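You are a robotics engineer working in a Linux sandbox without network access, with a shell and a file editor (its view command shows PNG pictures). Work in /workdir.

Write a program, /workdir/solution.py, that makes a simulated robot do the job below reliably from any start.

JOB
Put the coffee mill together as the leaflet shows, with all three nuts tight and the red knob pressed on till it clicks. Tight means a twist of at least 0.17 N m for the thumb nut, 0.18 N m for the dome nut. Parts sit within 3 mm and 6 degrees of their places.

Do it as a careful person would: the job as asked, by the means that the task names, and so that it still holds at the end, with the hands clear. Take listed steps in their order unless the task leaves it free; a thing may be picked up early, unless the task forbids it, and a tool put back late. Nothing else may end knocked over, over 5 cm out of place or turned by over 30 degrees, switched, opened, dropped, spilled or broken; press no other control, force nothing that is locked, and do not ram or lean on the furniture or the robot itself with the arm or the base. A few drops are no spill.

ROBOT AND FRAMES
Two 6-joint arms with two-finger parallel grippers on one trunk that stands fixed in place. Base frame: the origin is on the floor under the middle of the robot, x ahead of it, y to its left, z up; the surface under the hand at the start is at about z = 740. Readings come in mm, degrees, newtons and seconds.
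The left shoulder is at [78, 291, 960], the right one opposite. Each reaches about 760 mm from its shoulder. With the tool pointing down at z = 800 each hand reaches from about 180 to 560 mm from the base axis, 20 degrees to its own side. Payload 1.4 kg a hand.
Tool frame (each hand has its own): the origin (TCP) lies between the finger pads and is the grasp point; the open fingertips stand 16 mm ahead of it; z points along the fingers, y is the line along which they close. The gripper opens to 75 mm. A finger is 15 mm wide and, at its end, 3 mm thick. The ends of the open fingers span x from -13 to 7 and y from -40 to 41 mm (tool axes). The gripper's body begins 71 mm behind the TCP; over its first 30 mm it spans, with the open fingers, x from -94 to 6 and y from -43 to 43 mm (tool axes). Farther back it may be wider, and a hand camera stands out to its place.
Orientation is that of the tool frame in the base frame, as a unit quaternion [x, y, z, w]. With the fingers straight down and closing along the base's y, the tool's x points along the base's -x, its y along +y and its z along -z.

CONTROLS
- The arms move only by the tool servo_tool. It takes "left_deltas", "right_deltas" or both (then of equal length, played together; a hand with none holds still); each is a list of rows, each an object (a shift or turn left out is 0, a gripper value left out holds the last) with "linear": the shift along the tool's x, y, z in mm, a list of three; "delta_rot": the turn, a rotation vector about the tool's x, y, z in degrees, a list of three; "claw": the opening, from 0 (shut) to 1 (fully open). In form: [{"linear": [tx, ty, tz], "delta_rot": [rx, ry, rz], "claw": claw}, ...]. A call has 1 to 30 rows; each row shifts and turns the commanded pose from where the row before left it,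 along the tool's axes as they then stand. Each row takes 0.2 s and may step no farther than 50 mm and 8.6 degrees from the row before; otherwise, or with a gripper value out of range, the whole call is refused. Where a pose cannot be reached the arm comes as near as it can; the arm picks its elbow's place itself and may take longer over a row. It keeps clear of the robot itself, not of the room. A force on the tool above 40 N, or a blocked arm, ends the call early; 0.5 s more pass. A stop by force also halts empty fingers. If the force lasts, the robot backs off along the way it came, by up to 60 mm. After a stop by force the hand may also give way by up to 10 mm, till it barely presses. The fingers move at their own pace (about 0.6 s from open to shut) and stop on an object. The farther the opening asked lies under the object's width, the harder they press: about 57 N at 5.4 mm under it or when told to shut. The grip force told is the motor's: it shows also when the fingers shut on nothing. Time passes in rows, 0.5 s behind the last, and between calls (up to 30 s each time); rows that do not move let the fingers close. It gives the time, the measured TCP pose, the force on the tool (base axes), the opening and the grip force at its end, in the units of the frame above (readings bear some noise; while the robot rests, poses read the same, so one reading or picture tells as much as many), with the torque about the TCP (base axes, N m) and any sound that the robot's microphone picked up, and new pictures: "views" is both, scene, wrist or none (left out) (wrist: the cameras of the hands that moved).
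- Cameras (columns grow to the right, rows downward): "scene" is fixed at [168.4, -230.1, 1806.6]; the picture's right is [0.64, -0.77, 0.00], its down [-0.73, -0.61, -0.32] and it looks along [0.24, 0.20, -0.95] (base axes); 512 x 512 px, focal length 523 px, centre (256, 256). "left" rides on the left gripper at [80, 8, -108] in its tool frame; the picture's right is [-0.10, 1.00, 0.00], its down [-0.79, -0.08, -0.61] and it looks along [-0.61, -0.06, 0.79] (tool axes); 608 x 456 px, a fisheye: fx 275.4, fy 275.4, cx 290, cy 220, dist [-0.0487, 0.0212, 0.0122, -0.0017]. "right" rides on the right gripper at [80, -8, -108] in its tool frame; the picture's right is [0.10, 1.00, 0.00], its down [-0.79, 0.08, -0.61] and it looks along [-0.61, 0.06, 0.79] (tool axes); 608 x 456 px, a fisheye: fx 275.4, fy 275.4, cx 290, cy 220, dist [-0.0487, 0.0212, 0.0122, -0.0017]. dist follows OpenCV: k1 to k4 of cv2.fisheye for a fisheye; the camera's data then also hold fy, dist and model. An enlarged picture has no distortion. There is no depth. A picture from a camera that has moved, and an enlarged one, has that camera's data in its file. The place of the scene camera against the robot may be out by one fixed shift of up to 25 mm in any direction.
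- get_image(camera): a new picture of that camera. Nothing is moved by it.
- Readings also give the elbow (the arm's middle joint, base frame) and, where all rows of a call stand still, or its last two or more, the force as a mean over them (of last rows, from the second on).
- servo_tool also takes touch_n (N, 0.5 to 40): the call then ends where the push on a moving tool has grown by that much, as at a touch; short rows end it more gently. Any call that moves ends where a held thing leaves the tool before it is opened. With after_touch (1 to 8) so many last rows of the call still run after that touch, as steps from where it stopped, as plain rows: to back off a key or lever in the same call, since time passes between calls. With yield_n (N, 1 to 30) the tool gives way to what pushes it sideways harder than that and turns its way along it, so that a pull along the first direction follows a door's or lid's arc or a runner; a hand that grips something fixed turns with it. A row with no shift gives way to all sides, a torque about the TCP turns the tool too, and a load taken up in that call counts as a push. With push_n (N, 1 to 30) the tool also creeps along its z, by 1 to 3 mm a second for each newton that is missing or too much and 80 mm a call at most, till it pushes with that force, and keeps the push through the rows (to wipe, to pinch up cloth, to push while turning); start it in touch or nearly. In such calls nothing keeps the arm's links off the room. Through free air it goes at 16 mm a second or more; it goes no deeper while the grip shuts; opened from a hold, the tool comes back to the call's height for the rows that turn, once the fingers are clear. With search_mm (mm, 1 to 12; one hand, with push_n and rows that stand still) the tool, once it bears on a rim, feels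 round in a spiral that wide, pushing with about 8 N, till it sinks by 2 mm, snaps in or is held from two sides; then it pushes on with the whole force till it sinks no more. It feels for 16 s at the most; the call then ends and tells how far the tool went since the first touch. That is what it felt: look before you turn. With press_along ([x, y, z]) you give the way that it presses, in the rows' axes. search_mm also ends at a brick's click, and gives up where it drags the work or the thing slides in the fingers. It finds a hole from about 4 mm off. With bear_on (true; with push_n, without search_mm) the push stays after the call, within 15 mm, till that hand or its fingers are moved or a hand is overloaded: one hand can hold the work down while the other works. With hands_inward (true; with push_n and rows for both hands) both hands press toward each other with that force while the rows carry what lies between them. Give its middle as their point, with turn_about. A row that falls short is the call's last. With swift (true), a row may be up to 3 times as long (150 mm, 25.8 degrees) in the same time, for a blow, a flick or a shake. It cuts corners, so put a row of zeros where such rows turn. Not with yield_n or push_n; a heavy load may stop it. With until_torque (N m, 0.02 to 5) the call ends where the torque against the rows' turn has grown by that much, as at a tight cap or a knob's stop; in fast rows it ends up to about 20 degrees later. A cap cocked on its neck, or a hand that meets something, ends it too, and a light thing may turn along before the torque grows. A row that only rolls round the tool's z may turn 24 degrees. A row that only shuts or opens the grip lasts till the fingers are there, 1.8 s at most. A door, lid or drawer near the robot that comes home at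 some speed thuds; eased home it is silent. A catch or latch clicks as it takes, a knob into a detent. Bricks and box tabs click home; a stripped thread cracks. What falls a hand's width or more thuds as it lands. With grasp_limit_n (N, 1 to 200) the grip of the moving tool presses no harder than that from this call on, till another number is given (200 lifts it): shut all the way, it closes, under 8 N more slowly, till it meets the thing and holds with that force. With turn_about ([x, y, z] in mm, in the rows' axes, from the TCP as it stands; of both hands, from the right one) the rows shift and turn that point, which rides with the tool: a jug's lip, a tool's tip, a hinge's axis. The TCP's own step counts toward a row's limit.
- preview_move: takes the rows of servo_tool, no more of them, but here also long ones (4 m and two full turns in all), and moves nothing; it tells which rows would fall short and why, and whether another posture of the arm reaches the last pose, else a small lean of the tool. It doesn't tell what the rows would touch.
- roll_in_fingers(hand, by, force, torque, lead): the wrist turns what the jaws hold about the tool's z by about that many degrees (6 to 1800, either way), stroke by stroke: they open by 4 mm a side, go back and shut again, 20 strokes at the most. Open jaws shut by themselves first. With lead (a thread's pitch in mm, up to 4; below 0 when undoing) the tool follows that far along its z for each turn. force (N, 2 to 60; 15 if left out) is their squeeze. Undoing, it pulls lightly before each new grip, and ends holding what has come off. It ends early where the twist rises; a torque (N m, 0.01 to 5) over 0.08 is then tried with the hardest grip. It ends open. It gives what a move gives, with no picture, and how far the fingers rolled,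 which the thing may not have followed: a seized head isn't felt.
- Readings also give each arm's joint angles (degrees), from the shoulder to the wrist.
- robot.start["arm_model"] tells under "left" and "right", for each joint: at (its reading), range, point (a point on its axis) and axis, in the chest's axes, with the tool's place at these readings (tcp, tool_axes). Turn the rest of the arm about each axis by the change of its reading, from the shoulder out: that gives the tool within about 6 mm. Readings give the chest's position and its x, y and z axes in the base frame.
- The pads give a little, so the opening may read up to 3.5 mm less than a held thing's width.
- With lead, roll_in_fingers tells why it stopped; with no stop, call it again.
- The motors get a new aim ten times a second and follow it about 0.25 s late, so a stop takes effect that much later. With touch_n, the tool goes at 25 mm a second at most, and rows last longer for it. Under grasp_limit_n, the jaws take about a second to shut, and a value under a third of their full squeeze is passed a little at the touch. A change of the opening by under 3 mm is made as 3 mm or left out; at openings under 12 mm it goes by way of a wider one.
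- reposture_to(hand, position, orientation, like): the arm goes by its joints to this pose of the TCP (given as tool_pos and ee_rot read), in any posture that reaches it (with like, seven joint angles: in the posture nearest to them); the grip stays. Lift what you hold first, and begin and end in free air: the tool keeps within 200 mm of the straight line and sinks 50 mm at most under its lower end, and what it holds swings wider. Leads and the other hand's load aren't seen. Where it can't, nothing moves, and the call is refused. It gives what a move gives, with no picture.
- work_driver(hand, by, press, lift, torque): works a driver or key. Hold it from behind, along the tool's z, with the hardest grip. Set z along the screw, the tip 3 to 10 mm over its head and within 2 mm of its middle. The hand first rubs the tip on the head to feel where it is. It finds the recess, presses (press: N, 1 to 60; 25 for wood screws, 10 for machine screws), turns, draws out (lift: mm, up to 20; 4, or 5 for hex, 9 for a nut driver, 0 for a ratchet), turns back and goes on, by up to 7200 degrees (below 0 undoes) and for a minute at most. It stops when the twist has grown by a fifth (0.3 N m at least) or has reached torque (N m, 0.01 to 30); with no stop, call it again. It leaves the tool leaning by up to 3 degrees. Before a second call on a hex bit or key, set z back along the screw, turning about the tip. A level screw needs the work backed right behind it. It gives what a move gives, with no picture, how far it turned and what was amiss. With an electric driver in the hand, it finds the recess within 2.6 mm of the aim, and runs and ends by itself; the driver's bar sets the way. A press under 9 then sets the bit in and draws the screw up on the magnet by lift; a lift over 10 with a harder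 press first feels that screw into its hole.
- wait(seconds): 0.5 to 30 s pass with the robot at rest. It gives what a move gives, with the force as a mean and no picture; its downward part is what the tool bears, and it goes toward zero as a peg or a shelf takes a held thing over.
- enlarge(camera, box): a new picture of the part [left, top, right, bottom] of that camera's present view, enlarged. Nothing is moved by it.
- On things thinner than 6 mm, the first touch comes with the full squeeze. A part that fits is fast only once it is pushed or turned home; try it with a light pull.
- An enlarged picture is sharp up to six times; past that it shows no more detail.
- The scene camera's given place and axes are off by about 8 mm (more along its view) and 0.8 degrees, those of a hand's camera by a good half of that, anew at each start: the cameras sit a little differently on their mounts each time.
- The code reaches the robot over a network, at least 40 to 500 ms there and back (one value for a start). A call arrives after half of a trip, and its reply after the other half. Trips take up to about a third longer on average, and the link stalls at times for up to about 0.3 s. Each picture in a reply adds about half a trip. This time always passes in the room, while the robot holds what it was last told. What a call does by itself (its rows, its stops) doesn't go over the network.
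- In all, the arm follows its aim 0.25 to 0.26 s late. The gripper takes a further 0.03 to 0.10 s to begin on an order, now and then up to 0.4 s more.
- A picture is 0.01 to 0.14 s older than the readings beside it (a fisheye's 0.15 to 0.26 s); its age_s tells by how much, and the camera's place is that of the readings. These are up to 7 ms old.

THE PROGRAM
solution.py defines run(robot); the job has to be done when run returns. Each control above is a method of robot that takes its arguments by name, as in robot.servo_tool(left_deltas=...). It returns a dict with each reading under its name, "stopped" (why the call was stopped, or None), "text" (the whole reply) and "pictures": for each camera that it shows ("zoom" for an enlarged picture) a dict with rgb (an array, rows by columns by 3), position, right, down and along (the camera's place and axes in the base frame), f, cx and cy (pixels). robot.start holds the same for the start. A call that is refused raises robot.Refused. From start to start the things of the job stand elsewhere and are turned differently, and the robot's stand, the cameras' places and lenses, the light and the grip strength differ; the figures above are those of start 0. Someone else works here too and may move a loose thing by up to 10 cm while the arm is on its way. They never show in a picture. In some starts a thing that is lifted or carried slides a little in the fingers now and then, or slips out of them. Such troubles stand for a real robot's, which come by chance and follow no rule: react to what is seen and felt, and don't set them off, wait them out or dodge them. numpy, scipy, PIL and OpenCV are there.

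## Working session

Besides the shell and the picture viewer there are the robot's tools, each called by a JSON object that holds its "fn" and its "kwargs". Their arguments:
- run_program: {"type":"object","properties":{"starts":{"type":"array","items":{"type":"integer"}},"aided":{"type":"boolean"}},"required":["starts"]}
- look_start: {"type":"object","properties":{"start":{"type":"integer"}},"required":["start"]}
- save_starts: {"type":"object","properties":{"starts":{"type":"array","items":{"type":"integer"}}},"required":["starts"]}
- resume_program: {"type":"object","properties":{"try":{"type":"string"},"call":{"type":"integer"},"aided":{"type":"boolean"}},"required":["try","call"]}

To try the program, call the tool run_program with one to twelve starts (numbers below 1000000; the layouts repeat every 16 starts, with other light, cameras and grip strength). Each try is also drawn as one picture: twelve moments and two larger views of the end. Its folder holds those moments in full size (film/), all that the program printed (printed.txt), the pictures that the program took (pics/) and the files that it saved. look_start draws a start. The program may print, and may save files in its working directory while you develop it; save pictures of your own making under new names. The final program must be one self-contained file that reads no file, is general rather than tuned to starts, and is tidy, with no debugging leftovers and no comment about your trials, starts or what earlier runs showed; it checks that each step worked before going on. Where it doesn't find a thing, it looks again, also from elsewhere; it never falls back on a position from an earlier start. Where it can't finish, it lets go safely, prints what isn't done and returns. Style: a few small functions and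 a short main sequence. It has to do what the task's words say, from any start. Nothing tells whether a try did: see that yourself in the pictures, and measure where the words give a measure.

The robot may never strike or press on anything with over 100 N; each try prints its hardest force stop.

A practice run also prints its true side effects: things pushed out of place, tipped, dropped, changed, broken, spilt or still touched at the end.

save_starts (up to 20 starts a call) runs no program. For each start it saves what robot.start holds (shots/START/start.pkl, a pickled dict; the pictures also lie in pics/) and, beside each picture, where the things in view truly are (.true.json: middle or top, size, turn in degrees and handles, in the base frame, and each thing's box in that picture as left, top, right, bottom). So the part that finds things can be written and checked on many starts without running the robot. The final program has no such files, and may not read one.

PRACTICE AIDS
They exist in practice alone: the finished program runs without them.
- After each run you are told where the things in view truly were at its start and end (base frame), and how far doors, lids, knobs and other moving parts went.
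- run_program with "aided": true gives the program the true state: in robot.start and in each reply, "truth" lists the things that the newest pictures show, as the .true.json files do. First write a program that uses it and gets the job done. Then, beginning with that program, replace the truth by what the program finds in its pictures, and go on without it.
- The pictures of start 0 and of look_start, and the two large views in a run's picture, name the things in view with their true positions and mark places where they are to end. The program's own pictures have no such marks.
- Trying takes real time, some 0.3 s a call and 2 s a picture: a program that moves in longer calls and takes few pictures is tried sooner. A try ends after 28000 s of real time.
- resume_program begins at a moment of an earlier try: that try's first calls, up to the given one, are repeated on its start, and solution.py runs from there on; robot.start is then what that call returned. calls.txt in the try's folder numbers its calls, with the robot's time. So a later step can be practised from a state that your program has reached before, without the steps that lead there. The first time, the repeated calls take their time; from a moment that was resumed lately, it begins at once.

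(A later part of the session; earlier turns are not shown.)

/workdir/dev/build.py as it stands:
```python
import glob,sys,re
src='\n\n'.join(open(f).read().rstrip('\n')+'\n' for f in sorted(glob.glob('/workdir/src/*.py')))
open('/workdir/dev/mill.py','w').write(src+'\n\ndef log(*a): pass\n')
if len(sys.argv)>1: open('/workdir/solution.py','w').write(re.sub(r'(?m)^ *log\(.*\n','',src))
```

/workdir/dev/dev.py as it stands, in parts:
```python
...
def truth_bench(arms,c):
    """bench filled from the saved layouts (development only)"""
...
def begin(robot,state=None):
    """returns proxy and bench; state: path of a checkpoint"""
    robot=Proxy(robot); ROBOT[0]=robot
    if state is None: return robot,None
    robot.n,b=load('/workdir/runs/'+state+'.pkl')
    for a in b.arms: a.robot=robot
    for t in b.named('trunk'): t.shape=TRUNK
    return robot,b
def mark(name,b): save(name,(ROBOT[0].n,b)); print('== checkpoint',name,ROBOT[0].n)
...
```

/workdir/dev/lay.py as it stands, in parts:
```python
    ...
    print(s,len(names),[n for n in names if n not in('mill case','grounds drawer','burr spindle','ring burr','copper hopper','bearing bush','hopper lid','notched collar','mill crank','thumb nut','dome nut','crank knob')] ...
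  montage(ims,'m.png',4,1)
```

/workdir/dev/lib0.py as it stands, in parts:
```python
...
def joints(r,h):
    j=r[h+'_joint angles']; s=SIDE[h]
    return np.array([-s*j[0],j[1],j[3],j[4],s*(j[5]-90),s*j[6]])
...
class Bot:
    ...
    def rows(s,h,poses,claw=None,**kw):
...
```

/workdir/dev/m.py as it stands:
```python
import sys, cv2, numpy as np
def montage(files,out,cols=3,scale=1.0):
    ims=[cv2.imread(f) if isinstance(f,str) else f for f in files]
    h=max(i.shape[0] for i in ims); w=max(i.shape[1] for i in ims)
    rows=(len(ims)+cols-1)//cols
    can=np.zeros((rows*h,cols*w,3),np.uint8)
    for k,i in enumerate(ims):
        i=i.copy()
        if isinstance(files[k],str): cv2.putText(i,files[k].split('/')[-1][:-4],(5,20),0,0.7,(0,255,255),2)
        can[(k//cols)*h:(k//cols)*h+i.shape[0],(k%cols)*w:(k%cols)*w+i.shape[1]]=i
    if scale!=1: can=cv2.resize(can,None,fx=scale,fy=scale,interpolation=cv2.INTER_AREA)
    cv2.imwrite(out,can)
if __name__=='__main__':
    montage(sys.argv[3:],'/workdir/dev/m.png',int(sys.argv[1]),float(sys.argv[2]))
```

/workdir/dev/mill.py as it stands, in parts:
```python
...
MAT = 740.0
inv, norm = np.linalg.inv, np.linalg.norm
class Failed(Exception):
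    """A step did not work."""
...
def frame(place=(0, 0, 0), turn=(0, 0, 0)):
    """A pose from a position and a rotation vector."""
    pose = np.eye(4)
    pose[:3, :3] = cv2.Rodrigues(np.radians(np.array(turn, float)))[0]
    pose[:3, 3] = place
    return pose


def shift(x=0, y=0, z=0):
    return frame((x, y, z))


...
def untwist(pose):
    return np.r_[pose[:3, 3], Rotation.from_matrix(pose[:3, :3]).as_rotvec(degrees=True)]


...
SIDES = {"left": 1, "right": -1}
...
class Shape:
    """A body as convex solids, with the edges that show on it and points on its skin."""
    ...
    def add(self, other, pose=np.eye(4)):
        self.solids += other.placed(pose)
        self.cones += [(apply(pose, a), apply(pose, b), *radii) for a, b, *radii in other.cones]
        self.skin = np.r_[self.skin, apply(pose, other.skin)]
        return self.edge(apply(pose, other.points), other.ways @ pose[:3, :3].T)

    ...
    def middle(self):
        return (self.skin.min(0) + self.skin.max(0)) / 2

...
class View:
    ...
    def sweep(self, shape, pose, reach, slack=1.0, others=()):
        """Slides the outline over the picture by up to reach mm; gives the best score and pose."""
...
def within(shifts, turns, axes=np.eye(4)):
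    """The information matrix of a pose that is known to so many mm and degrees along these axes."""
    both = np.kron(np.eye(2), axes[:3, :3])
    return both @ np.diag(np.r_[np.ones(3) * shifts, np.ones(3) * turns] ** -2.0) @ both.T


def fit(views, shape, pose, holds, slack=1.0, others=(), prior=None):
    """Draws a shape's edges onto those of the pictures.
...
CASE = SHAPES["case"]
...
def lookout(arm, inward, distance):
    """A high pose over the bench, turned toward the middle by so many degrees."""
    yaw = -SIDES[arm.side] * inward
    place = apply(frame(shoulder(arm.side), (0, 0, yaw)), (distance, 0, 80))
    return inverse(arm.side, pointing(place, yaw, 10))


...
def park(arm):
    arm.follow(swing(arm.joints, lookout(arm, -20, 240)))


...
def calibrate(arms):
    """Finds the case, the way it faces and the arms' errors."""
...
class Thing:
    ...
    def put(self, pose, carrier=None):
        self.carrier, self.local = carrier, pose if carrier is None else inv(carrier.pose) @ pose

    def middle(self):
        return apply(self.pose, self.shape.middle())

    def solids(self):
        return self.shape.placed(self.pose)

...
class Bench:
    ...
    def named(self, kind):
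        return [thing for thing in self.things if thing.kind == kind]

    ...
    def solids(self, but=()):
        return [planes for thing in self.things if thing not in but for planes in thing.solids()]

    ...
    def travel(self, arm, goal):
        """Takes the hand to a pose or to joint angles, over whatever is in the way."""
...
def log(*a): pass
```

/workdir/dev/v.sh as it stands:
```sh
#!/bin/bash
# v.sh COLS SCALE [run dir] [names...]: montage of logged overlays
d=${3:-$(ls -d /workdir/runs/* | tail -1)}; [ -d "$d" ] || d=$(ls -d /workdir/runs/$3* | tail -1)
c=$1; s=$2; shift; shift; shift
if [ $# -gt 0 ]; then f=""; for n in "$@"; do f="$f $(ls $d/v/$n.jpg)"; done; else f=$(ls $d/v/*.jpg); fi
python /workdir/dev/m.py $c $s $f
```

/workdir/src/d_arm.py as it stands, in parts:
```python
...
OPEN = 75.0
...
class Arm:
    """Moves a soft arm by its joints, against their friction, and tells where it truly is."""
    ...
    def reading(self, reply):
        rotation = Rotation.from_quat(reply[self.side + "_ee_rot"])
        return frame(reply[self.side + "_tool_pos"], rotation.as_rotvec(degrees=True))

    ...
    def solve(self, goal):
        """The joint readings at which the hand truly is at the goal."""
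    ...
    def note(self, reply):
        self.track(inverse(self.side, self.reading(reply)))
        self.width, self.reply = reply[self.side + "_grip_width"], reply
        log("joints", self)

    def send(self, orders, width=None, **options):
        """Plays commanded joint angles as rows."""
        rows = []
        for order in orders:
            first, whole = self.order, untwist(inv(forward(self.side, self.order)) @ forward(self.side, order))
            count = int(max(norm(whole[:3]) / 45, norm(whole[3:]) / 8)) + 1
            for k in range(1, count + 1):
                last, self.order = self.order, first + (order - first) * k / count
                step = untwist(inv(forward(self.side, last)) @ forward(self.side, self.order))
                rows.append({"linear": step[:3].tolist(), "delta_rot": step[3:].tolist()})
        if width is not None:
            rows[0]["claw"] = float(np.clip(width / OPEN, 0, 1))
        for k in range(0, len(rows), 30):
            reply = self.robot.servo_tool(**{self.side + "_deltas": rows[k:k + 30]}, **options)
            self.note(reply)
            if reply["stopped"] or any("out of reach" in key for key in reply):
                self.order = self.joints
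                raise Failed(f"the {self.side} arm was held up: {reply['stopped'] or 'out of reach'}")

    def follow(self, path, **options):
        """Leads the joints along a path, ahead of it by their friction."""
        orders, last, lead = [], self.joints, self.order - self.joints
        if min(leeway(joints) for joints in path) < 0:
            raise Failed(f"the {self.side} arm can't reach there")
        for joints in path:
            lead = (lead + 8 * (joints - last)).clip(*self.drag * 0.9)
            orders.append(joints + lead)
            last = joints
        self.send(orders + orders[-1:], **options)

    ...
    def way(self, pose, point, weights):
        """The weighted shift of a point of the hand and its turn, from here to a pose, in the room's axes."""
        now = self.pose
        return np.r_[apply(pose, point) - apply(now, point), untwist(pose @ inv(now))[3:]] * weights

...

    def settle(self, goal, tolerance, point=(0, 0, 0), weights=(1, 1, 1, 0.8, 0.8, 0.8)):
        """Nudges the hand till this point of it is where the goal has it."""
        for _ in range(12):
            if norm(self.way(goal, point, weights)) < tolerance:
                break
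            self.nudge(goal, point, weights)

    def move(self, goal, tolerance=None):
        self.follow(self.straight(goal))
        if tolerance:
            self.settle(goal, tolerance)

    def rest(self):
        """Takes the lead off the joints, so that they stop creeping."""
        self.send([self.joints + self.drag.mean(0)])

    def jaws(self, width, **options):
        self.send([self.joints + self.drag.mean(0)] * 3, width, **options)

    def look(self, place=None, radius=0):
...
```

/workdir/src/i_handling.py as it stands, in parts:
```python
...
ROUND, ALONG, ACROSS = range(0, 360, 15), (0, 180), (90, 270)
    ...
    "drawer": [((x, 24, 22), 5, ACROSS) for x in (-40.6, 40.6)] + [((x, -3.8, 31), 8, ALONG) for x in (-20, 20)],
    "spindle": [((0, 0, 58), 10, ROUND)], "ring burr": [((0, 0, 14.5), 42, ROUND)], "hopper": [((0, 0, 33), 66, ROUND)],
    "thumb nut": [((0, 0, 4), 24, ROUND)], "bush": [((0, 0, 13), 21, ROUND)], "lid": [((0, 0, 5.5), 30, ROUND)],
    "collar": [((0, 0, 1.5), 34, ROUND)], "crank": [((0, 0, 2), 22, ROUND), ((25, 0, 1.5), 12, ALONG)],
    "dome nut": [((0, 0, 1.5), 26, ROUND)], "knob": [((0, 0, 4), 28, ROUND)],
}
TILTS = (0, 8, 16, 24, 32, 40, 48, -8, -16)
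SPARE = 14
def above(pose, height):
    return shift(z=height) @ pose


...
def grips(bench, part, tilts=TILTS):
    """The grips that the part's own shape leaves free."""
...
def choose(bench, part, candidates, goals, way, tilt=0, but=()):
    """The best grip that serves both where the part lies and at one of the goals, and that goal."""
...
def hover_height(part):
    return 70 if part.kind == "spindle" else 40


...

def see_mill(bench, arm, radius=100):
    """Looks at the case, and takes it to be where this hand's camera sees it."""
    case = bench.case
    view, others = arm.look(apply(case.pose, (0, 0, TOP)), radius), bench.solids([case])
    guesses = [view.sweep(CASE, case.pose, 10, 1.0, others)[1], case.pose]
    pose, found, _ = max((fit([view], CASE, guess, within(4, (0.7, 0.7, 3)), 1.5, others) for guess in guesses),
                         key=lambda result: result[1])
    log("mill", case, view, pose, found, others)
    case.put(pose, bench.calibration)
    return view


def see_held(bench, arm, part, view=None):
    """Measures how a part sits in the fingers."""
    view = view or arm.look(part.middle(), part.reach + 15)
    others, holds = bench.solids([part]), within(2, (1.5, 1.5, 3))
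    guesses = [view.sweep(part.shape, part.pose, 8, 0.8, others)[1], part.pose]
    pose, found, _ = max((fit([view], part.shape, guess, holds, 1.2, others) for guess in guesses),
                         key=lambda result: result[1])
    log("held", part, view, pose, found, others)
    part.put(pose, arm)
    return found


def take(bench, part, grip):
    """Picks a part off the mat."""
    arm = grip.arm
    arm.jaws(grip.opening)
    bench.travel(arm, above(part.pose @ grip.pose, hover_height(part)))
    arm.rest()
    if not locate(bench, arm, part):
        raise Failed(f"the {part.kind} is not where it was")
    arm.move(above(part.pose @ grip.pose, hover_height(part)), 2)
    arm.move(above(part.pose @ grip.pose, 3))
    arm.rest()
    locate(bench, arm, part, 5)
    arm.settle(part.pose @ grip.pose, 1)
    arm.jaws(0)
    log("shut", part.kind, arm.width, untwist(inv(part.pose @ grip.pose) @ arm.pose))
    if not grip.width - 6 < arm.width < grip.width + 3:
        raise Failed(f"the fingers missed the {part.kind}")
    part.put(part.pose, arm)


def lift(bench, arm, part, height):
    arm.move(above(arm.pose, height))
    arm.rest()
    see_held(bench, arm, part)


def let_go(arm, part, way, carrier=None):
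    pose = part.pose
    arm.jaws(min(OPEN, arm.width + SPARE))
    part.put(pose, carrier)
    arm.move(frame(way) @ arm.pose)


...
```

View /workdir/dev/m.png

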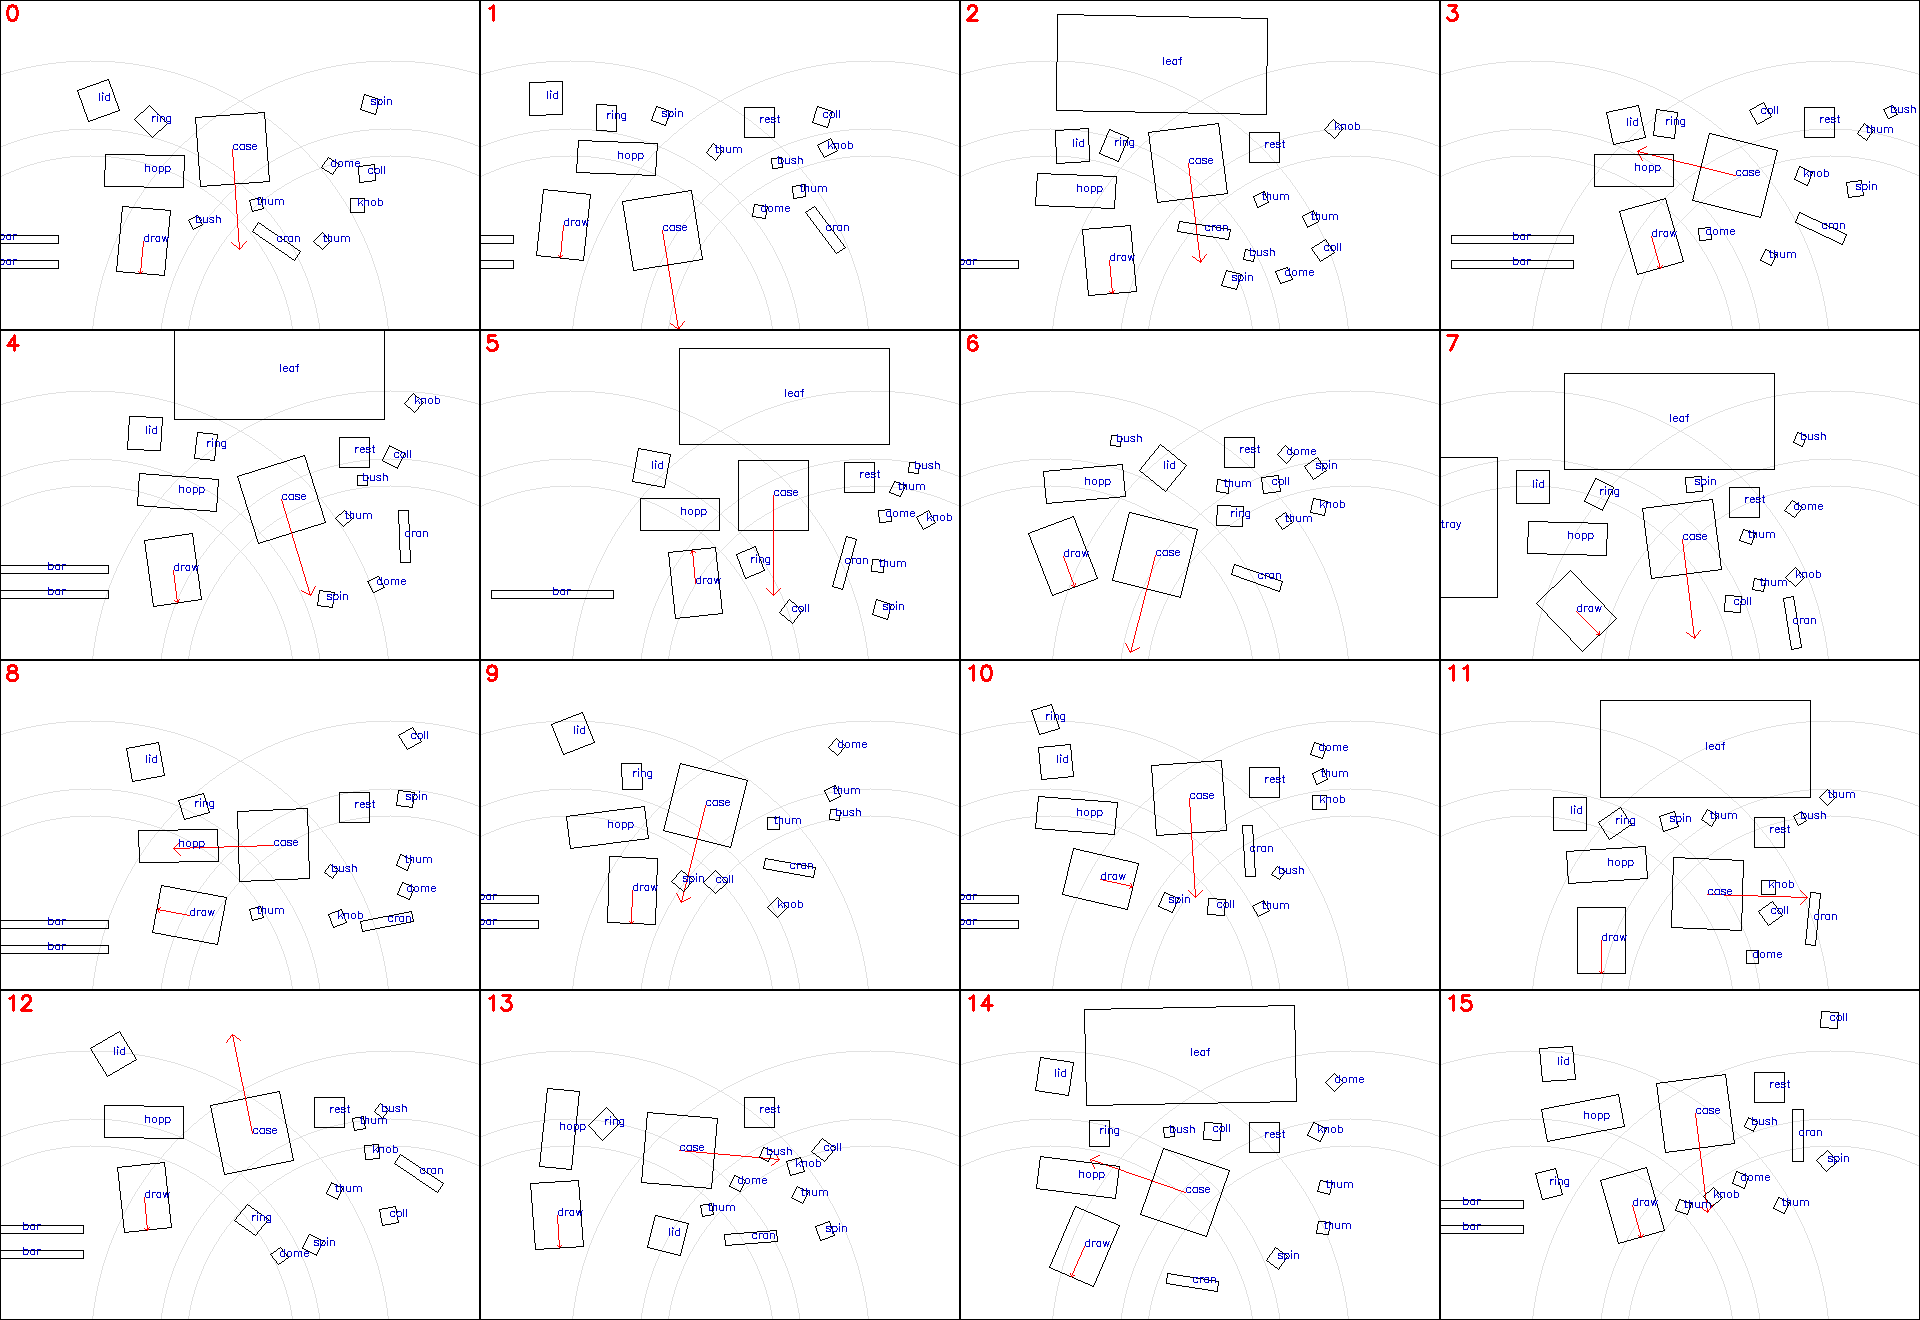

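```bash
cd /workdir; sed -i "s#montage(ims,'m.png',4,1)#montage(ims,'/workdir/dev/m.png',4,1)#" dev/lay.py; python - <<'E'
p='/workdir/src/d_arm.py'; s=open(p).read()
s=s.replace('''    def send(self, orders, width=None, **options):
        """Plays commanded joint angles as rows."""''','''    def call(self, rows, **options):
        self.note(self.robot.servo_tool(**{self.side + "_deltas": rows}, **options))

    def send(self, orders, **options):
        """Plays commanded joint angles as rows."""''')
s=s.replace('''        if width is not None:
            rows[0]["claw"] = float(np.clip(width / OPEN, 0, 1))
        for k in range(0, len(rows), 30):
            reply = self.robot.servo_tool(**{self.side + "_deltas": rows[k:k + 30]}, **options)
            self.note(reply)
            if reply["stopped"] or any("out of reach" in key for key in reply):
                self.order = self.joints
                raise Failed(f"the {self.side} arm was held up: {reply['stopped'] or 'out of reach'}")
''','''        for k in range(0, len(rows), 30):
            self.call(rows[k:k + 30], **options)
            if self.reply["stopped"] or any("out of reach" in key for key in self.reply):
                self.order = self.joints
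                raise Failed(f"the {self.side} arm was held up: {self.reply['stopped'] or 'out of reach'}")
''')
s=s.replace('''        self.send(orders + orders[-1:], **options)''','''        self.send(orders + [orders[-1], orders[-1], last + self.drag.mean(0)], **options)''')
s=s.replace('''        for _ in range(12):
            if norm(self.way(goal, point, weights)) < tolerance:''','''        if abs(self.solve(goal) - self.joints)[:5].max() > 1.5:
            self.move(goal)
        for _ in range(8):
            if norm(self.way(goal, point, weights)) < tolerance:''')
s=s.replace("weights=(1, 1, 1, 0.8, 0.8, 0.8)","weights=(1, 1, 1, 0.5, 0.5, 0.5)")
s=s.replace('''    def rest(self):
        """Takes the lead off the joints, so that they stop creeping."""
        self.send([self.joints + self.drag.mean(0)])

    def jaws(self, width, **options):
        self.send([self.joints + self.drag.mean(0)] * 3, width, **options)
''','''    def relax(self):
        """Stops pushing."""
        self.send([self.joints + self.drag.mean(0)])

    def jaws(self, width, **options):
        self.call([{"claw": float(np.clip(width / OPEN, 0, 1))}], **options)
''')
open(p,'w').write(s)
import re
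for f in('f_survey','i_handling'):
    p=f'/workdir/src/{f}.py'; s=open(p).read()
    s=re.sub(r'(?m)^ *arm\.rest\(\)\n','',s); open(p,'w').write(s)
p='/workdir/src/i_handling.py'; s=open(p).read()
a=s.index('def see_mill'); b=s.index('def see_held')
s=s[:a]+'''def see_mill(bench, arm, view):
    """Takes the mill to be where this picture shows it."""
    case, mill = bench.case, Shape().add(CASE)
    parts = [part for part in bench.named("spindle") if part.carrier is case]
    for part in parts:
        mill.add(part.shape, part.local)
    others = bench.solids([case, *parts])
    guesses = [view.sweep(mill, case.pose, 10, 1.0, others)[1], case.pose]
    pose, found, _ = max((fit([view], mill, guess, within(4, (0.7, 0.7, 3)), 1.5, others) for guess in guesses),
                         key=lambda result: result[1])
    log("mill", case, view, pose, found, others)
    case.put(pose, bench.calibration)


'''+s[b:]
s=s.replace('''    arm.move(above(part.pose @ grip.pose, hover_height(part)), 2)
''','''    arm.move(above(part.pose @ grip.pose, hover_height(part)), 2.5)
''')
s=s.replace('''    pose = part.pose
    arm.jaws(min(OPEN, arm.width + SPARE))''','''    pose = part.pose
    arm.relax()
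    arm.jaws(min(OPEN, arm.width + SPARE))''')
open(p,'w').write(s)
E
cat > src/j_fitting.py <<'E'
# ---------------------------------------------------------------- fitting the parts

# kind: its seat's height on the case, the heights over that at which it meets something, how much its turn matters
SEATS = {
    "spindle": (79, [11], 0.1), "ring burr": (90, [10], 0.4), "hopper": (100, [60, 12], 1.0),
    "thumb nut": (102.5, [9.5], 0), "bush": (133, [59], 0), "lid": (146, [14], 0), "collar": (160, [32], 0),
    "crank": (172, [20], 0.25), "dome nut": (183.6, [8.4], 0), "knob": (180.2, [17.4], 0),
}
SPINDLE_TIP = 192


class Fitting:
    """Brings a held part down on its seat, by pictures that show them both."""

    def __init__(self, bench, part, seat):
        self.bench, self.part, self.seat, self.arm = bench, part, seat, part.carrier
        self.weights = (1, 1, 0.3, 0.25, 0.25, 0.02 + SEATS[part.kind][2])

    def hand(self, height):
        return above(self.bench.case.pose @ self.seat, height) @ inv(self.part.local)

    def miss(self):
        return untwist(inv(self.bench.case.pose @ self.seat) @ self.part.pose)

    def look(self):
        view = self.arm.look(self.part.pose[:3, 3], 80)
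        see_mill(self.bench, self.arm, view)
        if self.part.carrier is self.arm:
            see_held(self.bench, self.arm, self.part, view)
        log("miss", self.miss())

    def aim(self, height, tolerance):
        for _ in range(3):
            self.arm.settle(self.hand(height), tolerance, self.part.local[:3, 3], self.weights)
            self.look()
            if norm(self.arm.way(self.hand(height), self.part.local[:3, 3], self.weights)) < 1.5 * tolerance:
                break

    def lower(self, height):
        """Goes down to a height, and feels round if the part catches; tells whether it got there."""
        self.arm.move(self.hand(height))
        for radius in (0.8, 1.6, 2.4):
            log("lower", height, self.miss())
            if self.miss()[2] < height + 3.5:
                return True
            self.arm.follow([self.arm.solve(shift(radius * np.cos(a), radius * np.sin(a)) @ self.hand(height))
                             for a in np.radians(range(0, 405, 45))] + [self.arm.solve(self.hand(height))])
        log("lower", height, self.miss())
        return self.miss()[2] < height + 3.5

    def enter(self, entry):
        for _ in range(3):
            self.arm.move(self.hand(entry + 4))
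            self.aim(entry + 3, 0.6)
            if self.lower(entry - 7):
                return
        raise Failed(f"the {self.part.kind} does not go in")

    def slide_home(self):
        while self.miss()[2] > 16 and self.lower(self.miss()[2] - 14):
            pass
        self.lower(-2)
        self.look()


def bring(bench, part, seats, tilts=TILTS):
    """Takes a part to hover over one of its seats."""
    level, entries, _ = SEATS[part.kind]
    over_spindle = part.kind not in ("spindle", "thumb nut", "knob")
    clear = 12 + (SPINDLE_TIP - level if over_spindle else entries[0])
    grip, goal = choose(bench, part, grips(bench, part, tilts), [bench.case.pose @ seat for seat in seats], (0, 0, clear))
    if grip is None:
        raise Failed(f"no grip serves for the {part.kind}")
    log("plan", part.kind, grip.arm.side, grip.tilt)
    seat = inv(bench.case.pose) @ goal
    take(bench, part, grip)
    lift(bench, grip.arm, part, 25)
    fitting = Fitting(bench, part, seat)
    bench.travel(grip.arm, fitting.hand(clear))
    fitting.look()
    grip.arm.settle(fitting.hand(clear), 2)
    return fitting


def see_mounted(bench, arm, part, seat):
    view = arm.look(part.middle(), 85)
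    see_mill(bench, arm, view)
    others = bench.solids([part])
    pose, found, _ = max((fit([view], part.shape, guess, within(3, 3), 1.5, others)
                          for guess in (part.pose, bench.case.pose @ seat)), key=lambda result: result[1])
    log("mounted", part, view, pose, found, others, untwist(inv(bench.case.pose) @ pose))
    part.put(pose, bench.case)


def seats(kind, yaws=ROUND, place=(0, 0)):
    return [frame((*place, SEATS[kind][0]), (0, 0, yaw)) for yaw in yaws]


def mount(bench, part, seats):
    fitting = bring(bench, part, seats)
    for entry in SEATS[part.kind][1]:
        fitting.enter(entry)
    fitting.slide_home()
    let_go(fitting.arm, part, (0, 0, max(25, SPINDLE_TIP + 12 - (fitting.arm.pose[2, 3] - 16 - MAT))), bench.case)
    see_mounted(bench, fitting.arm, part, fitting.seat)
    bench.travel(fitting.arm, lookout(fitting.arm, -20, 240))
E
cat >> dev/dev.py <<'E'
import traceback
def attempt(f,*a,**k):
    try: f(*a,**k); return True
    except Exception: print('!!',traceback.format_exc(limit=-2)[-400:]); return False
def brief(r,side): return {k:v for k,v in r.items() if k not in('text','pictures','truth') and not k.startswith(('chest','left' if side=='right' else 'right')) and 'elbow' not in k}
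E
cat > solution.py <<'E'
import sys; sys.path.insert(0,'/workdir/dev')
from dev import *
def resync(arm):
    robot=arm.robot; r=arm.reply; q=arm.joints
    r=robot.reposture_to(hand=arm.side,position=r[arm.side+'_tool_pos'],orientation=r[arm.side+'_ee_rot'],like=r[arm.side+'_joint angles'])
    arm.order=q; arm.note(r); log('resync',arm.joints-q,r['clock'],r['text'][:150])
def nut(b,part,stud,mode):
    f=bring(b,part,seats('thumb nut',place=stud),(0,)); arm=f.arm; robot=arm.robot
    arm.move(f.hand(14)); f.aim(12,.6); arm.move(f.hand(4)); f.look(); mark('n%d'%mode,b)
    log('joints now',arm.joints)
    for k in range(4):
        r=robot.roll_in_fingers(hand=arm.side,by=360,lead=1.0,torque=0.25); arm.note(r); print(brief(r,arm.side)); print(r['text'][-300:])
        log('hand',untwist(inv(b.case.pose@f.seat)@arm.pose@part.local)); v=arm.look(part.middle(),70); see_mill(b,arm,v)
        part.put(above(b.case.pose@f.seat,f.miss()[2]),b.case); L=part.local; see_mounted(b,arm,part,f.seat); part.put(part.pose,arm)
    part.put(part.pose,b.case); resync(arm); arm.move(above(arm.pose,90)); b.travel(arm,lookout(arm,-20,240))
def run(robot):
    robot,_=begin(robot); arms=[Arm(robot,s) for s in SIDES]
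    for a in arms: park(a)
    c=calibrate(arms); b=truth_bench(arms,c); mark('s0',b)
    one=lambda k: b.named(k)[0]
    if c.pose[1,3]<0:
        mount(b,one('hopper'),seats('hopper',(45,225))); mark('s1',b)
        for k,(part,stud) in enumerate(zip(b.named('thumb nut'),((48,48),(-48,-48)))):
            if attempt(nut,b,part,stud,k): break
    else:
        for kind,yaws in(('spindle',range(0,360,90)),('ring burr',(0,180)),('hopper',(45,225)),('bush',ROUND),('lid',ROUND),('collar',ROUND),('crank',(0,))):
            mount(b,one(kind),seats(kind,yaws)); mark(kind[:4],b); print(robot.last.get('clock'))
E
python dev/build.py; python -c "
import sys; sys.path.insert(0,'dev'); import mill"
```

```text
(no output)
```

{"fn": "run_program", "kwargs": {"starts": [1,6,11]}}

```text
start 1: the program crashed; ended at 449 s after 185 calls; force stops 0; side effects: none; picture: runs/026_start1/film.png
truly, at the start (base frame, mm): mill case middle [319.0, 115.0, 796.0], turned -81.0 degrees; grounds drawer middle [330.0, 313.0, 763.0], turned -96.0 degrees; burr spindle middle [548.0, 118.0, 797.0], turned 72.0 degrees; ring burr middle [544.0, 227.0, 751.0], turned -1.0 degrees; copper hopper middle [464.0, 206.0, 763.0], turned -92.0 degrees; bearing bush middle [454.0, -114.0, 754.0], turned 99.0 degrees; hopper lid middle [583.0, 348.0, 747.0], turned -89.0 degrees; notched collar middle [546.0, -205.0, 744.0], turned 73.0 degrees; mill crank middle [320.0, -211.0, 753.0], turned -143.0 degrees; thumb nut middle [476.0, 11.0, 747.0], turned -40.0 degrees; thumb nut middle [397.0, -158.0, 747.0], turned -83.0 degrees; dome nut middle [357.0, -80.0, 749.0], turned -8.0 degrees; crank knob middle [484.0, -215.0, 753.0], turned 119.0 degrees; spindle rest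 middle [535.0, -78.0, 750.0], turned 90.0 degrees; dark bar middle [302.0, 535.0, 748.0], turned -90.0 degrees; dark bar middle [252.0, 535.0, 748.0], turned -90.0 degrees
truly, at the end (base frame, mm): mill case middle [319.0, 115.0, 796.0], turned -81.0 degrees; grounds drawer middle [330.0, 313.0, 763.0], turned -96.0 degrees; burr spindle middle [319.0, 115.0, 875.0], turned 10.0 degrees; ring burr middle [319.0, 116.0, 841.0], turned 98.0 degrees; copper hopper middle [319.0, 116.0, 863.0], turned -36.0 degrees; bearing bush middle [319.0, 115.0, 887.0], turned 101.0 degrees; hopper lid middle [583.0, 348.0, 747.0], turned -89.0 degrees; notched collar middle [546.0, -205.0, 744.0], turned 73.0 degrees; mill crank middle [320.0, -211.0, 753.0], turned -143.0 degrees; thumb nut middle [476.0, 11.0, 747.0], turned -40.0 degrees; thumb nut middle [397.0, -158.0, 747.0], turned -83.0 degrees; dome nut middle [357.0, -80.0, 749.0], turned -8.0 degrees; crank knob middle [484.0, -215.0, 753.0], turned 119.0 degrees; dark bar middle [302.0, 535.0, 748.0], turned -90.0 degrees; dark bar middle [252.0, 535.0, 748.0], turned -90.0 degrees; linen tray middle [485.0, 530.0, 763.0], turned -90.0 degrees
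.92 moved [ 0.1 -0.5 -0.1 -0.  -0.3  0.1] at [ 454.6 -109.8  741. ] lean 0.6
[159] shut bush 19.4 [ 0.08  0.35  0.56  0.27 -0.06  0.18]
[161] held bush #40 found 0.80 moved [-0.1  0.2 -0.5  0.1 -0.  -0. ] at [ 453.  -110.4  761.7] lean 0.6
[163] mill case #41 found 0.89 moved [-1.5  0.8  1.4 -0.1  0.2  0.2] at [315.7 118.2 740.6] lean 0.1
[163] held bush #42 found 0.82 moved [ 0.2 -0.  -0.1  0.4  0.2 -0. ] at [315.4 116.1 940.2] lean 1.1
[163] miss [-1.67  0.36 66.65  0.91  0.88 -0.17]
[169] mill case #43 found 0.89 moved [ 0.8  0.9 -0.6  0.  -0.1 -0.2] at [316.8 117.4 740. ] lean 0.1
[169] held bush #44 found 0.83 moved [-0.1 -0.   0.1  0.   0.1 -0. ] at [315.7 118.  934.1] lean 0.7
[169] miss [ 0.65  0.58 61.07  0.76  0.12  0.1 ]
[173] mill case #45 found 0.89 moved [-0.2 -0.6 -0.5 -0.1 -0.   0.1] at [316.2 117.4 739.5] lean 0.1
[173] held bush #46 found 0.77 moved [-0.  0.  0. -0.  0. -0.] at [316.6 117.1 935.4] lean 0.2
[173] miss [-0.59 -0.49 62.91  0.23  0.07 -0.85]
[174] lower 52 [-1.71 -0.48 51.54  0.16  0.41 -0.01]
[175] lower 37.54 [-1.05 -0.46 36.74  0.32  0.26 -0.36]
[176] lower 22.74 [-1.27 -0.58 21.95  0.26  0.3  -0.14]
[177] lower 7.95 [-1.17 -0.82  6.96  0.11  0.1  -0.22]
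[178] lower -2 [-1.23 -0.85  1.67  0.07  0.07 -0.22]
[179] lower -2 [-1.05 -0.91  1.2  -0.04 -0.07 -0.26]
[180] mill case #47 found 0.88 moved [ 0.5  0.9 -0.3  0.1  0.1 -0.1] at [317.2 117.1 739.2] lean 0.1
[180] held bush #48 found 0.85 moved [ 0.1 -0.1  0.1  0.1  0.6  0. ] at [317.2 116.6 873.8] lean 0.6
[180] miss [-0.47 -0.24  1.59  0.1   0.58 -0.15]
[184] mill case #49 found 0.89 moved [-0.5 -0.7  0.6 -0.1 -0.1  0.1] at [316.3 117.3 739.8] lean 0.1
[184] mounted bush #50 found 0.94 moved [-2.1  0.3  1.4 -0.1 -0.1  0.1] at [316.7 115.  875.8] lean 0.6 [  2.54  -0.04 136.04  -0.74   0.   180.  ]
== checkpoint bush 185
448.9
Traceback (most recent call last):
  File "solution.py", line 27, in run
    mount(b,one(kind),seats(kind,yaws)); mark(kind[:4],b); print(robot.last.get('clock'))
    ~~~~~^^^^^^^^^^^^^^^^^^^^^^^^^^^^^^
  File "/workdir/dev/mill.py", line 1295, in mount
    fitting = bring(bench, part, seats)
  File "/workdir/dev/mill.py", line 1268, in bring
    raise Failed(f"no grip serves for the {part.kind}")
mill.Failed: no grip serves for the lid

start 6: the program crashed; ended at 448 s after 202 calls; force stops 0; side effects: none; picture: runs/026_start6/film.png
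truly, at the start (base frame, mm): mill case middle [330.0, 90.0, 796.0], turned -104.0 degrees; grounds drawer middle [328.0, 274.0, 763.0], turned -69.0 degrees; burr spindle middle [503.0, -231.0, 797.0], turned 32.0 degrees; ring burr middle [408.0, -60.0, 751.0], turned -93.0 degrees; copper hopper middle [472.0, 231.0, 763.0], turned -85.0 degrees; bearing bush middle [558.0, 168.0, 754.0], turned 85.0 degrees; hopper lid middle [504.0, 74.0, 747.0], turned 141.0 degrees; notched collar middle [471.0, -142.0, 744.0], turned 8.0 degrees; mill crank middle [284.0, -114.0, 753.0], turned -110.0 degrees; thumb nut middle [398.0, -168.0, 747.0], turned 122.0 degrees; thumb nut middle [467.0, -46.0, 747.0], turned 175.0 degrees; dome nut middle [531.0, -172.0, 749.0], turned 138.0 degrees; crank knob middle [426.0, -238.0, 753.0], turned -101.0 degrees; spindle rest middle [535.0, -78.0, 750.0], turned 90.0 degrees
truly, at the end (base frame, mm): mill case middle [330.0, 90.0, 796.0], turned -104.0 degrees; grounds drawer middle [328.0, 274.0, 763.0], turned -69.0 degrees; burr spindle middle [330.0, 89.0, 875.0], turned -103.0 degrees; ring burr middle [330.0, 90.0, 841.0], turned 77.0 degrees; copper hopper middle [330.0, 90.0, 863.0], turned -59.0 degrees; bearing bush middle [330.0, 89.0, 887.0], turned -74.0 degrees; hopper lid middle [504.0, 74.0, 747.0], turned 141.0 degrees; notched collar middle [471.0, -142.0, 744.0], turned 8.0 degrees; mill crank middle [284.0, -114.0, 753.0], turned -110.0 degrees; thumb nut middle [398.0, -168.0, 747.0], turned 122.0 degrees; thumb nut middle [467.0, -46.0, 747.0], turned 175.0 degrees; dome nut middle [531.0, -172.0, 749.0], turned 138.0 degrees; crank knob middle [426.0, -238.0, 753.0], turned -101.0 degrees; dark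 bar middle [302.0, 535.0, 748.0], turned -90.0 degrees; linen tray middle [485.0, 530.0, 763.0], turned -90.0 degrees
  1.32  0.59  0.12  0.02]
[176] held bush #44 found 0.77 moved [ 0.   0.  -0.3 -0.1 -0.  -0. ] at [545.9 172.3 763.2] lean 0.4
[179] mill case #45 found 0.91 moved [-2.4  1.3  0.2  0.1  0.3  0.3] at [321.5  94.1 739.6] lean 0.4
[179] held bush #46 found 0.92 moved [-0.1  0.   0.   0.1  0.  -0. ] at [319.5  91.9 945. ] lean 0.3
[179] miss [ 1.42 -1.09 72.42 -0.15 -0.28 -0.06]
[186] mill case #47 found 0.92 moved [ 1.1 -0.8  0.1  0.  -0.  -0.3] at [320.5  93.3 739.6] lean 0.4
[186] held bush #48 found 0.90 moved [-0.2 -0.   0.1 -0.2  0.4  0. ] at [320.3  93.8 935.8] lean 0.4
[186] miss [-0.61  1.4  63.12 -0.57  0.36 -0.08]
[188] mill case #49 found 0.92 moved [-0.  -0.4  0.3 -0.1 -0.  -0. ] at [320.   93.4 739.9] lean 0.4
[188] held bush #50 found 0.90 moved [-0.  -0.   0.  -0.   0.1  0. ] at [319.3  93.  935.7] lean 0.6
[188] miss [ 0.07  0.46 62.79 -0.87  0.32 -0.04]
[189] lower 52 [-0.6   2.02 52.04  0.    0.19  0.21]
[190] lower 38.04 [-0.04  1.95 39.42  0.15 -0.07  0.22]
[191] lower 25.42 [-0.43  1.42 27.37  0.23 -0.21  0.16]
[192] lower 13.37 [-0.26  1.46 15.06  0.29 -0.31  0.23]
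[193] lower -2 [-0.56  1.38  1.88  0.23 -0.19  0.2 ]
[194] lower -2 [-0.61  1.35  1.78  0.22 -0.17  0.21]
[195] lower -2 [-0.5   1.29  1.58  0.16 -0.08  0.19]
[196] lower -2 [-0.37  1.36  1.58  0.16 -0.08  0.19]
[197] mill case #51 found 0.89 moved [-0.4  0.8 -0.3  0.1 -0.2  0.1] at [320.9  93.4 739.6] lean 0.4
[197] held bush #52 found 0.88 moved [ 0.2 -0.2 -0.2 -0.  -0.4  0. ] at [320.3  93.5 874.2] lean 0.7
[197] miss [ 0.21  0.25  1.6   0.15 -0.31  0.09]
[201] mill case #53 found 0.89 moved [ 0.4 -0.9 -0.4 -0.2  0.2 -0.1] at [319.8  93.5 739.3] lean 0.3
[201] mounted bush #54 found 0.90 moved [-1.1  0.2  2.6 -0.5  0.  -0. ] at [319.3  94.2 876.5] lean 0.2 [ -1.01  -0.15 137.2   -0.23  -0.33  30.09]
== checkpoint bush 202
447.8
Traceback (most recent call last):
  File "solution.py", line 27, in run
    mount(b,one(kind),seats(kind,yaws)); mark(kind[:4],b); print(robot.last.get('clock'))
    ~~~~~^^^^^^^^^^^^^^^^^^^^^^^^^^^^^^
  File "/workdir/dev/mill.py", line 1295, in mount
    fitting = bring(bench, part, seats)
  File "/workdir/dev/mill.py", line 1268, in bring
    raise Failed(f"no grip serves for the {part.kind}")
mill.Failed: no grip serves for the lid

start 11: the program ran to its end; ended at 351 s after 126 calls; force stops 0; side effects: none; picture: runs/026_start11/film.png
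truly, at the start (base frame, mm): mill case middle [312.0, -55.0, 796.0], turned -2.0 degrees; grounds drawer middle [219.0, 157.0, 763.0], turned -90.0 degrees; burr spindle middle [457.0, 22.0, 797.0], turned 16.0 degrees; ring burr middle [453.0, 130.0, 751.0], turned -56.0 degrees; copper hopper middle [370.0, 146.0, 763.0], turned -86.0 degrees; bearing bush middle [463.0, -240.0, 754.0], turned 31.0 degrees; hopper lid middle [473.0, 220.0, 747.0], turned -90.0 degrees; notched collar middle [273.0, -181.0, 744.0], turned -144.0 degrees; mill crank middle [262.0, -266.0, 753.0], turned 174.0 degrees; thumb nut middle [505.0, -295.0, 747.0], turned -136.0 degrees; thumb nut middle [464.0, -59.0, 747.0], turned 148.0 degrees; dome nut middle [186.0, -145.0, 749.0], turned 91.0 degrees; crank knob middle [326.0, -176.0, 753.0], turned 90.0 degrees; spindle rest middle [435.0, -178.0, 750.0], turned 90.0 degrees; coffee mill leaflet middle [602.0, -51.0, 873.0], turned -90.0 degrees
truly, at the end (base frame, mm): mill case middle [313.0, -54.0, 796.0], turned -3.0 degrees; grounds drawer middle [219.0, 157.0, 763.0], turned -90.0 degrees; burr spindle middle [457.0, 22.0, 797.0], turned 16.0 degrees; ring burr middle [453.0, 130.0, 751.0], turned -56.0 degrees; copper hopper middle [312.0, -55.0, 863.0], turned 42.0 degrees; bearing bush middle [463.0, -240.0, 754.0], turned 31.0 degrees; hopper lid middle [473.0, 220.0, 747.0], turned -90.0 degrees; notched collar middle [273.0, -181.0, 744.0], turned -144.0 degrees; mill crank middle [262.0, -266.0, 753.0], turned 174.0 degrees; thumb nut middle [364.0, -9.0, 855.0], turned -79.0 degrees; thumb nut middle [464.0, -59.0, 747.0], turned 148.0 degrees; dome nut middle [186.0, -145.0, 749.0], turned 91.0 degrees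; crank knob middle [326.0, -176.0, 753.0], turned 90.0 degrees; dark bar middle [202.0, 435.0, 748.0], turned -90.0 degrees; linen tray middle [385.0, 430.0, 763.0], turned -90.0 degrees; spindle rest middle [435.0, -178.0, 750.0], turned 90.0 degrees
88  30.  ]
{'stopped': 'the jaws are shut, and hold nothing', 'clock': 335.4, 'right_tool_pos': [375.1, -12.4, 897.5], 'right_ee_rot': [0.644, 0.764, 0.037, 0.009], 'right_contact_force': [-2.3, -1.4, -1.2], 'right_mean force': [-2.0, -1.12, -1.08], 'right_ft_torque': [0.03, -0.06, -0.03], 'right_grip_width': 0.0, 'right_finger_force': 0.1, 'right_joint angles': [37.2, 27.4, 0.0, 89.9, 58.4, 90.1, 117.5], 'fingers rolled': 0.0, 'strokes': 0}

right_finger_force: 0.1
right_joint angles: [37.2, 27.4, 0.0, 89.9, 58.4, 90.1, 117.5]
right_elbow: [172.9, -214.8, 1194.0]
chest position: [-0.1, -0.0, 960.1]
chest axes: [[1.0, 0.0, 0.0], [0.0, 1.0, 0.0], [0.0, 0.0, 1.0]]
fingers rolled: 0.0
strokes: 0
stopped: the jaws are shut, and hold nothing
[117] hand [-3.88 -1.53  0.54  0.02  1.59 -0.15]
[118] mill case #31 found 0.95 moved [ 0.8 -0.2  0.1  0.  -0.1 -0.2] at [306.7 -52.6 739.5] lean 0.2
[119] mill case #32 found 0.93 moved [ 0.   0.  -0.1  0.1 -0.   0. ] at [306.7 -52.5 739.4] lean 0.2
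[119] mounted thumb nut #33 found 0.56 moved [ 0.1 -0.3  0.4 -0.1  0.6  0. ] at [357.   -7.5 843. ] lean 0.5 [ 48.16  47.75 103.34  -0.3    0.54  30.  ]
{'stopped': 'the jaws are shut, and hold nothing', 'clock': 338.5, 'right_tool_pos': [375.0, -12.1, 897.7], 'right_ee_rot': [0.644, 0.764, 0.037, 0.009], 'right_contact_force': [-1.3, -1.6, -1.5], 'right_mean force': [-1.17, -0.86, -0.84], 'right_ft_torque': [0.02, -0.04, -0.03], 'right_grip_width': 0.0, 'right_finger_force': 0.0, 'right_joint angles': [37.2, 27.4, 0.0, 89.9, 58.4, 90.1, 117.5], 'fingers rolled': 0.0, 'strokes': 0}

right_finger_force: 0.0
right_joint angles: [37.2, 27.4, 0.0, 89.9, 58.4, 90.1, 117.5]
right_elbow: [172.9, -214.8, 1194.0]
chest position: [-0.1, -0.0, 960.1]
chest axes: [[1.0, 0.0, 0.0], [0.0, 1.0, 0.0], [0.0, 0.0, 1.0]]
fingers rolled: 0.0
strokes: 0
stopped: the jaws are shut, and hold nothing
[120] hand [-0.14 -0.31  0.89 -0.15  0.63  0.  ]
[121] mill case #34 found 0.95 moved [-0.2 -0.2  0.1 -0.1  0.  -0. ] at [306.5 -52.8 739.5] lean 0.1
[122] mill case #35 found 0.94 moved [-0.   0.  -0.1  0.1 -0.   0. ] at [306.5 -52.7 739.4] lean 0.2
[122] mounted thumb nut #36 found 0.57 moved [ 0.1 -0.1  0.3 -0.2  1.3  0. ] at [356.6  -7.5 843.3] lean 1.2 [ 47.99  47.89 103.76  -0.54   1.18  30.  ]
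[123] resync [ 0.02  0.03 -0.04  0.01 -0.   -0.02] 340.3 clock: 340.3
left_tool_pos: [285.3, 382.8, 1040.6]
left_ee_rot: [-0.172, 0.981, 0.016, 0.086]
left_contact_force: [-1.5, 0.2, 0.4]
left_ft_torque: [-0
```

```bash
cd /workdir; grep -v "mill case\|^right_\|^left_\|^chest" runs/026_start11/printed.txt | cut -c1-330 | sed -n '2,42p'; dev/v.sh 3 0.7 026_start11 021 023 025 027 030 033
```

```text
== checkpoint s0 36
[36] plan hopper right -8
[39] locate hopper #1 found 0.92 moved [ 2.1  1.9 -0.4 -0.4  0.  -0.9] at [366.2 144.3 739.6] lean 0.4
[47] locate hopper #2 found 0.89 moved [-2.1 -1.8  0.1 -0.2  0.   0.4] at [364.2 146.2 739.7] lean 0.5
[52] shut hopper 65.3 [ 0.16  0.13  0.42  0.57 -0.91  0.55]
[54] held hopper #3 found 0.87 moved [ 0.5  0.7  0.7  0.1 -0.1 -0.1] at [361.5 139.6 753.7] lean 2.1
[57] held hopper #5 found 0.84 moved [-0.1  0.2  0.2 -0.1  0.1  0.1] at [306.8 -57.  940.7] lean 1.1
[57] miss [ -0.87  -1.91 100.61  -1.     0.8    0.57]
[67] held hopper #7 found 0.88 moved [ 0.  -0.  -0.1  0.2 -0.1 -0.1] at [306.5 -54.5 902.8] lean 0.5
[67] miss [ 0.52  0.18 62.17 -0.16 -0.26  0.57]
[68] lower 53 [-0.45  0.09 50.01 -0.02  0.62 -0.03]
[72] held hopper #9 found 0.92 moved [-0.  -0.  -0.1  0.1  0.1 -0. ] at [306.3 -54.3 854.9] lean 0.6
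[72] miss [-0.07  0.66 14.49  0.18  0.07  0.38]
[73] lower 5 [-0.64 -0.24  3.61 -0.01  0.22  0.04]
[74] lower -2 [-0.52 -0.29  0.55 -0.02  0.12 -0.03]
[75] held hopper #11 found 0.91 moved [ 0.1 -0.1 -0.1 -0.1 -0.2  0.1] at [306.8 -55.2 840.9] lean 0.3
[75] miss [-0.5  -1.01  0.21 -0.19 -0.23 -0.04]
[79] mounted hopper #13 found 0.89 moved [ 0.  -0.  -0.2 -0.5 -0.2  0.1] at [306.1 -54.4 840.4] lean 0.4 [ 0.55 -1.13 99.97 -0.5  -0.65 45.03]
== checkpoint s1 80
[80] plan thumb nut right 0
[83] locate thumb nut #14 found 0.74 moved [ 0.  -0.1  0.2 -0.1  0.  -0. ] at [ 499.2 -294.7  740.2] lean 0.1
[87] locate thumb nut #15 found 0.81 moved [ 0.7  0.8 -0.3  0.   0.2 -0.2] at [ 499.3 -295.7  739.9] lean 0.2
[90] shut thumb nut 23.1 [0.21 0.24 0.35 0.35 0.26 0.06]
[92] held thumb nut #16 found 0.82 moved [-0.1  0.3 -0.2  0.1  0.1 -0. ] at [ 499.8 -296.2  761.8] lean 0.4
[95] held thumb nut #18 found 0.88 moved [-0.5 -0.4 -2.2 -0.4  0.1  0. ] at [354.2  -6.9 860.4] lean 1.1
[95] miss [-1.24  4.26 18.89  0.38  0.45 -0.02]
[106] held thumb nut #20 found 0.88 moved [ 0.2  0.2 -0.5  0.  -0.1 -0. ] at [357.3 -10.  853.2] lean 0.7
[106] miss [ 0.56 -1.41 12.56  0.32 -0.39 -1.19]
[108] held thumb nut #22 found 0.88 moved [-0.   0.  -0.1  0.   0.  -0. ] at [356.3  -9.3 853.1] lean 0.7
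[108] miss [ 0.05 -0.2  12.    0.27 -0.36 -2.88]
[110] held thumb nut #24 found 0.90 moved [ 0.2  0.1 -0.2  0.1 -0.2 -0. ] at [357.9  -8.7 851.3] lean 1.0
[110] miss [ 1.54 -0.85 10.55  0.51 -0.65 -0.3 ]
== checkpoint n0 110
[110] joints now [45.88 44.65 66.3  66.54  0.27  9.66]
{'stopped': 'the arm has no room for the strokes', 'clock': 263.6, 'right_tool_pos': [365.8, -7.0, 865.2], 'right_ee_rot': [0.635, 0.772, -0.001, -0.007], 'right_contact_force': [1.4, 1.8, 1.1], 'right_ft_torque': [-0.01, -0.04, 0.0], 'right_grip_width': 23.9, 'right_finger_force': 12.5, 'right_joint angles': [38.2, 32.7, 0.0, 8
ger_force: 12.5
fingers rolled: 113.0
strokes: 5
stopped: the arm has no room for the strokes
[111] hand [   0.05   -3.73    0.81   -2.44    0.43 -134.28]
[113] mounted thumb nut #27 found 0.49 moved [-0.1 -0.9  0.3  0.2 -0.3  0. ] at [357.7  -9.1 841.8] lean 0.6 [ 48.34  47.22 102.75   0.26  -0.29  30.  ]
```

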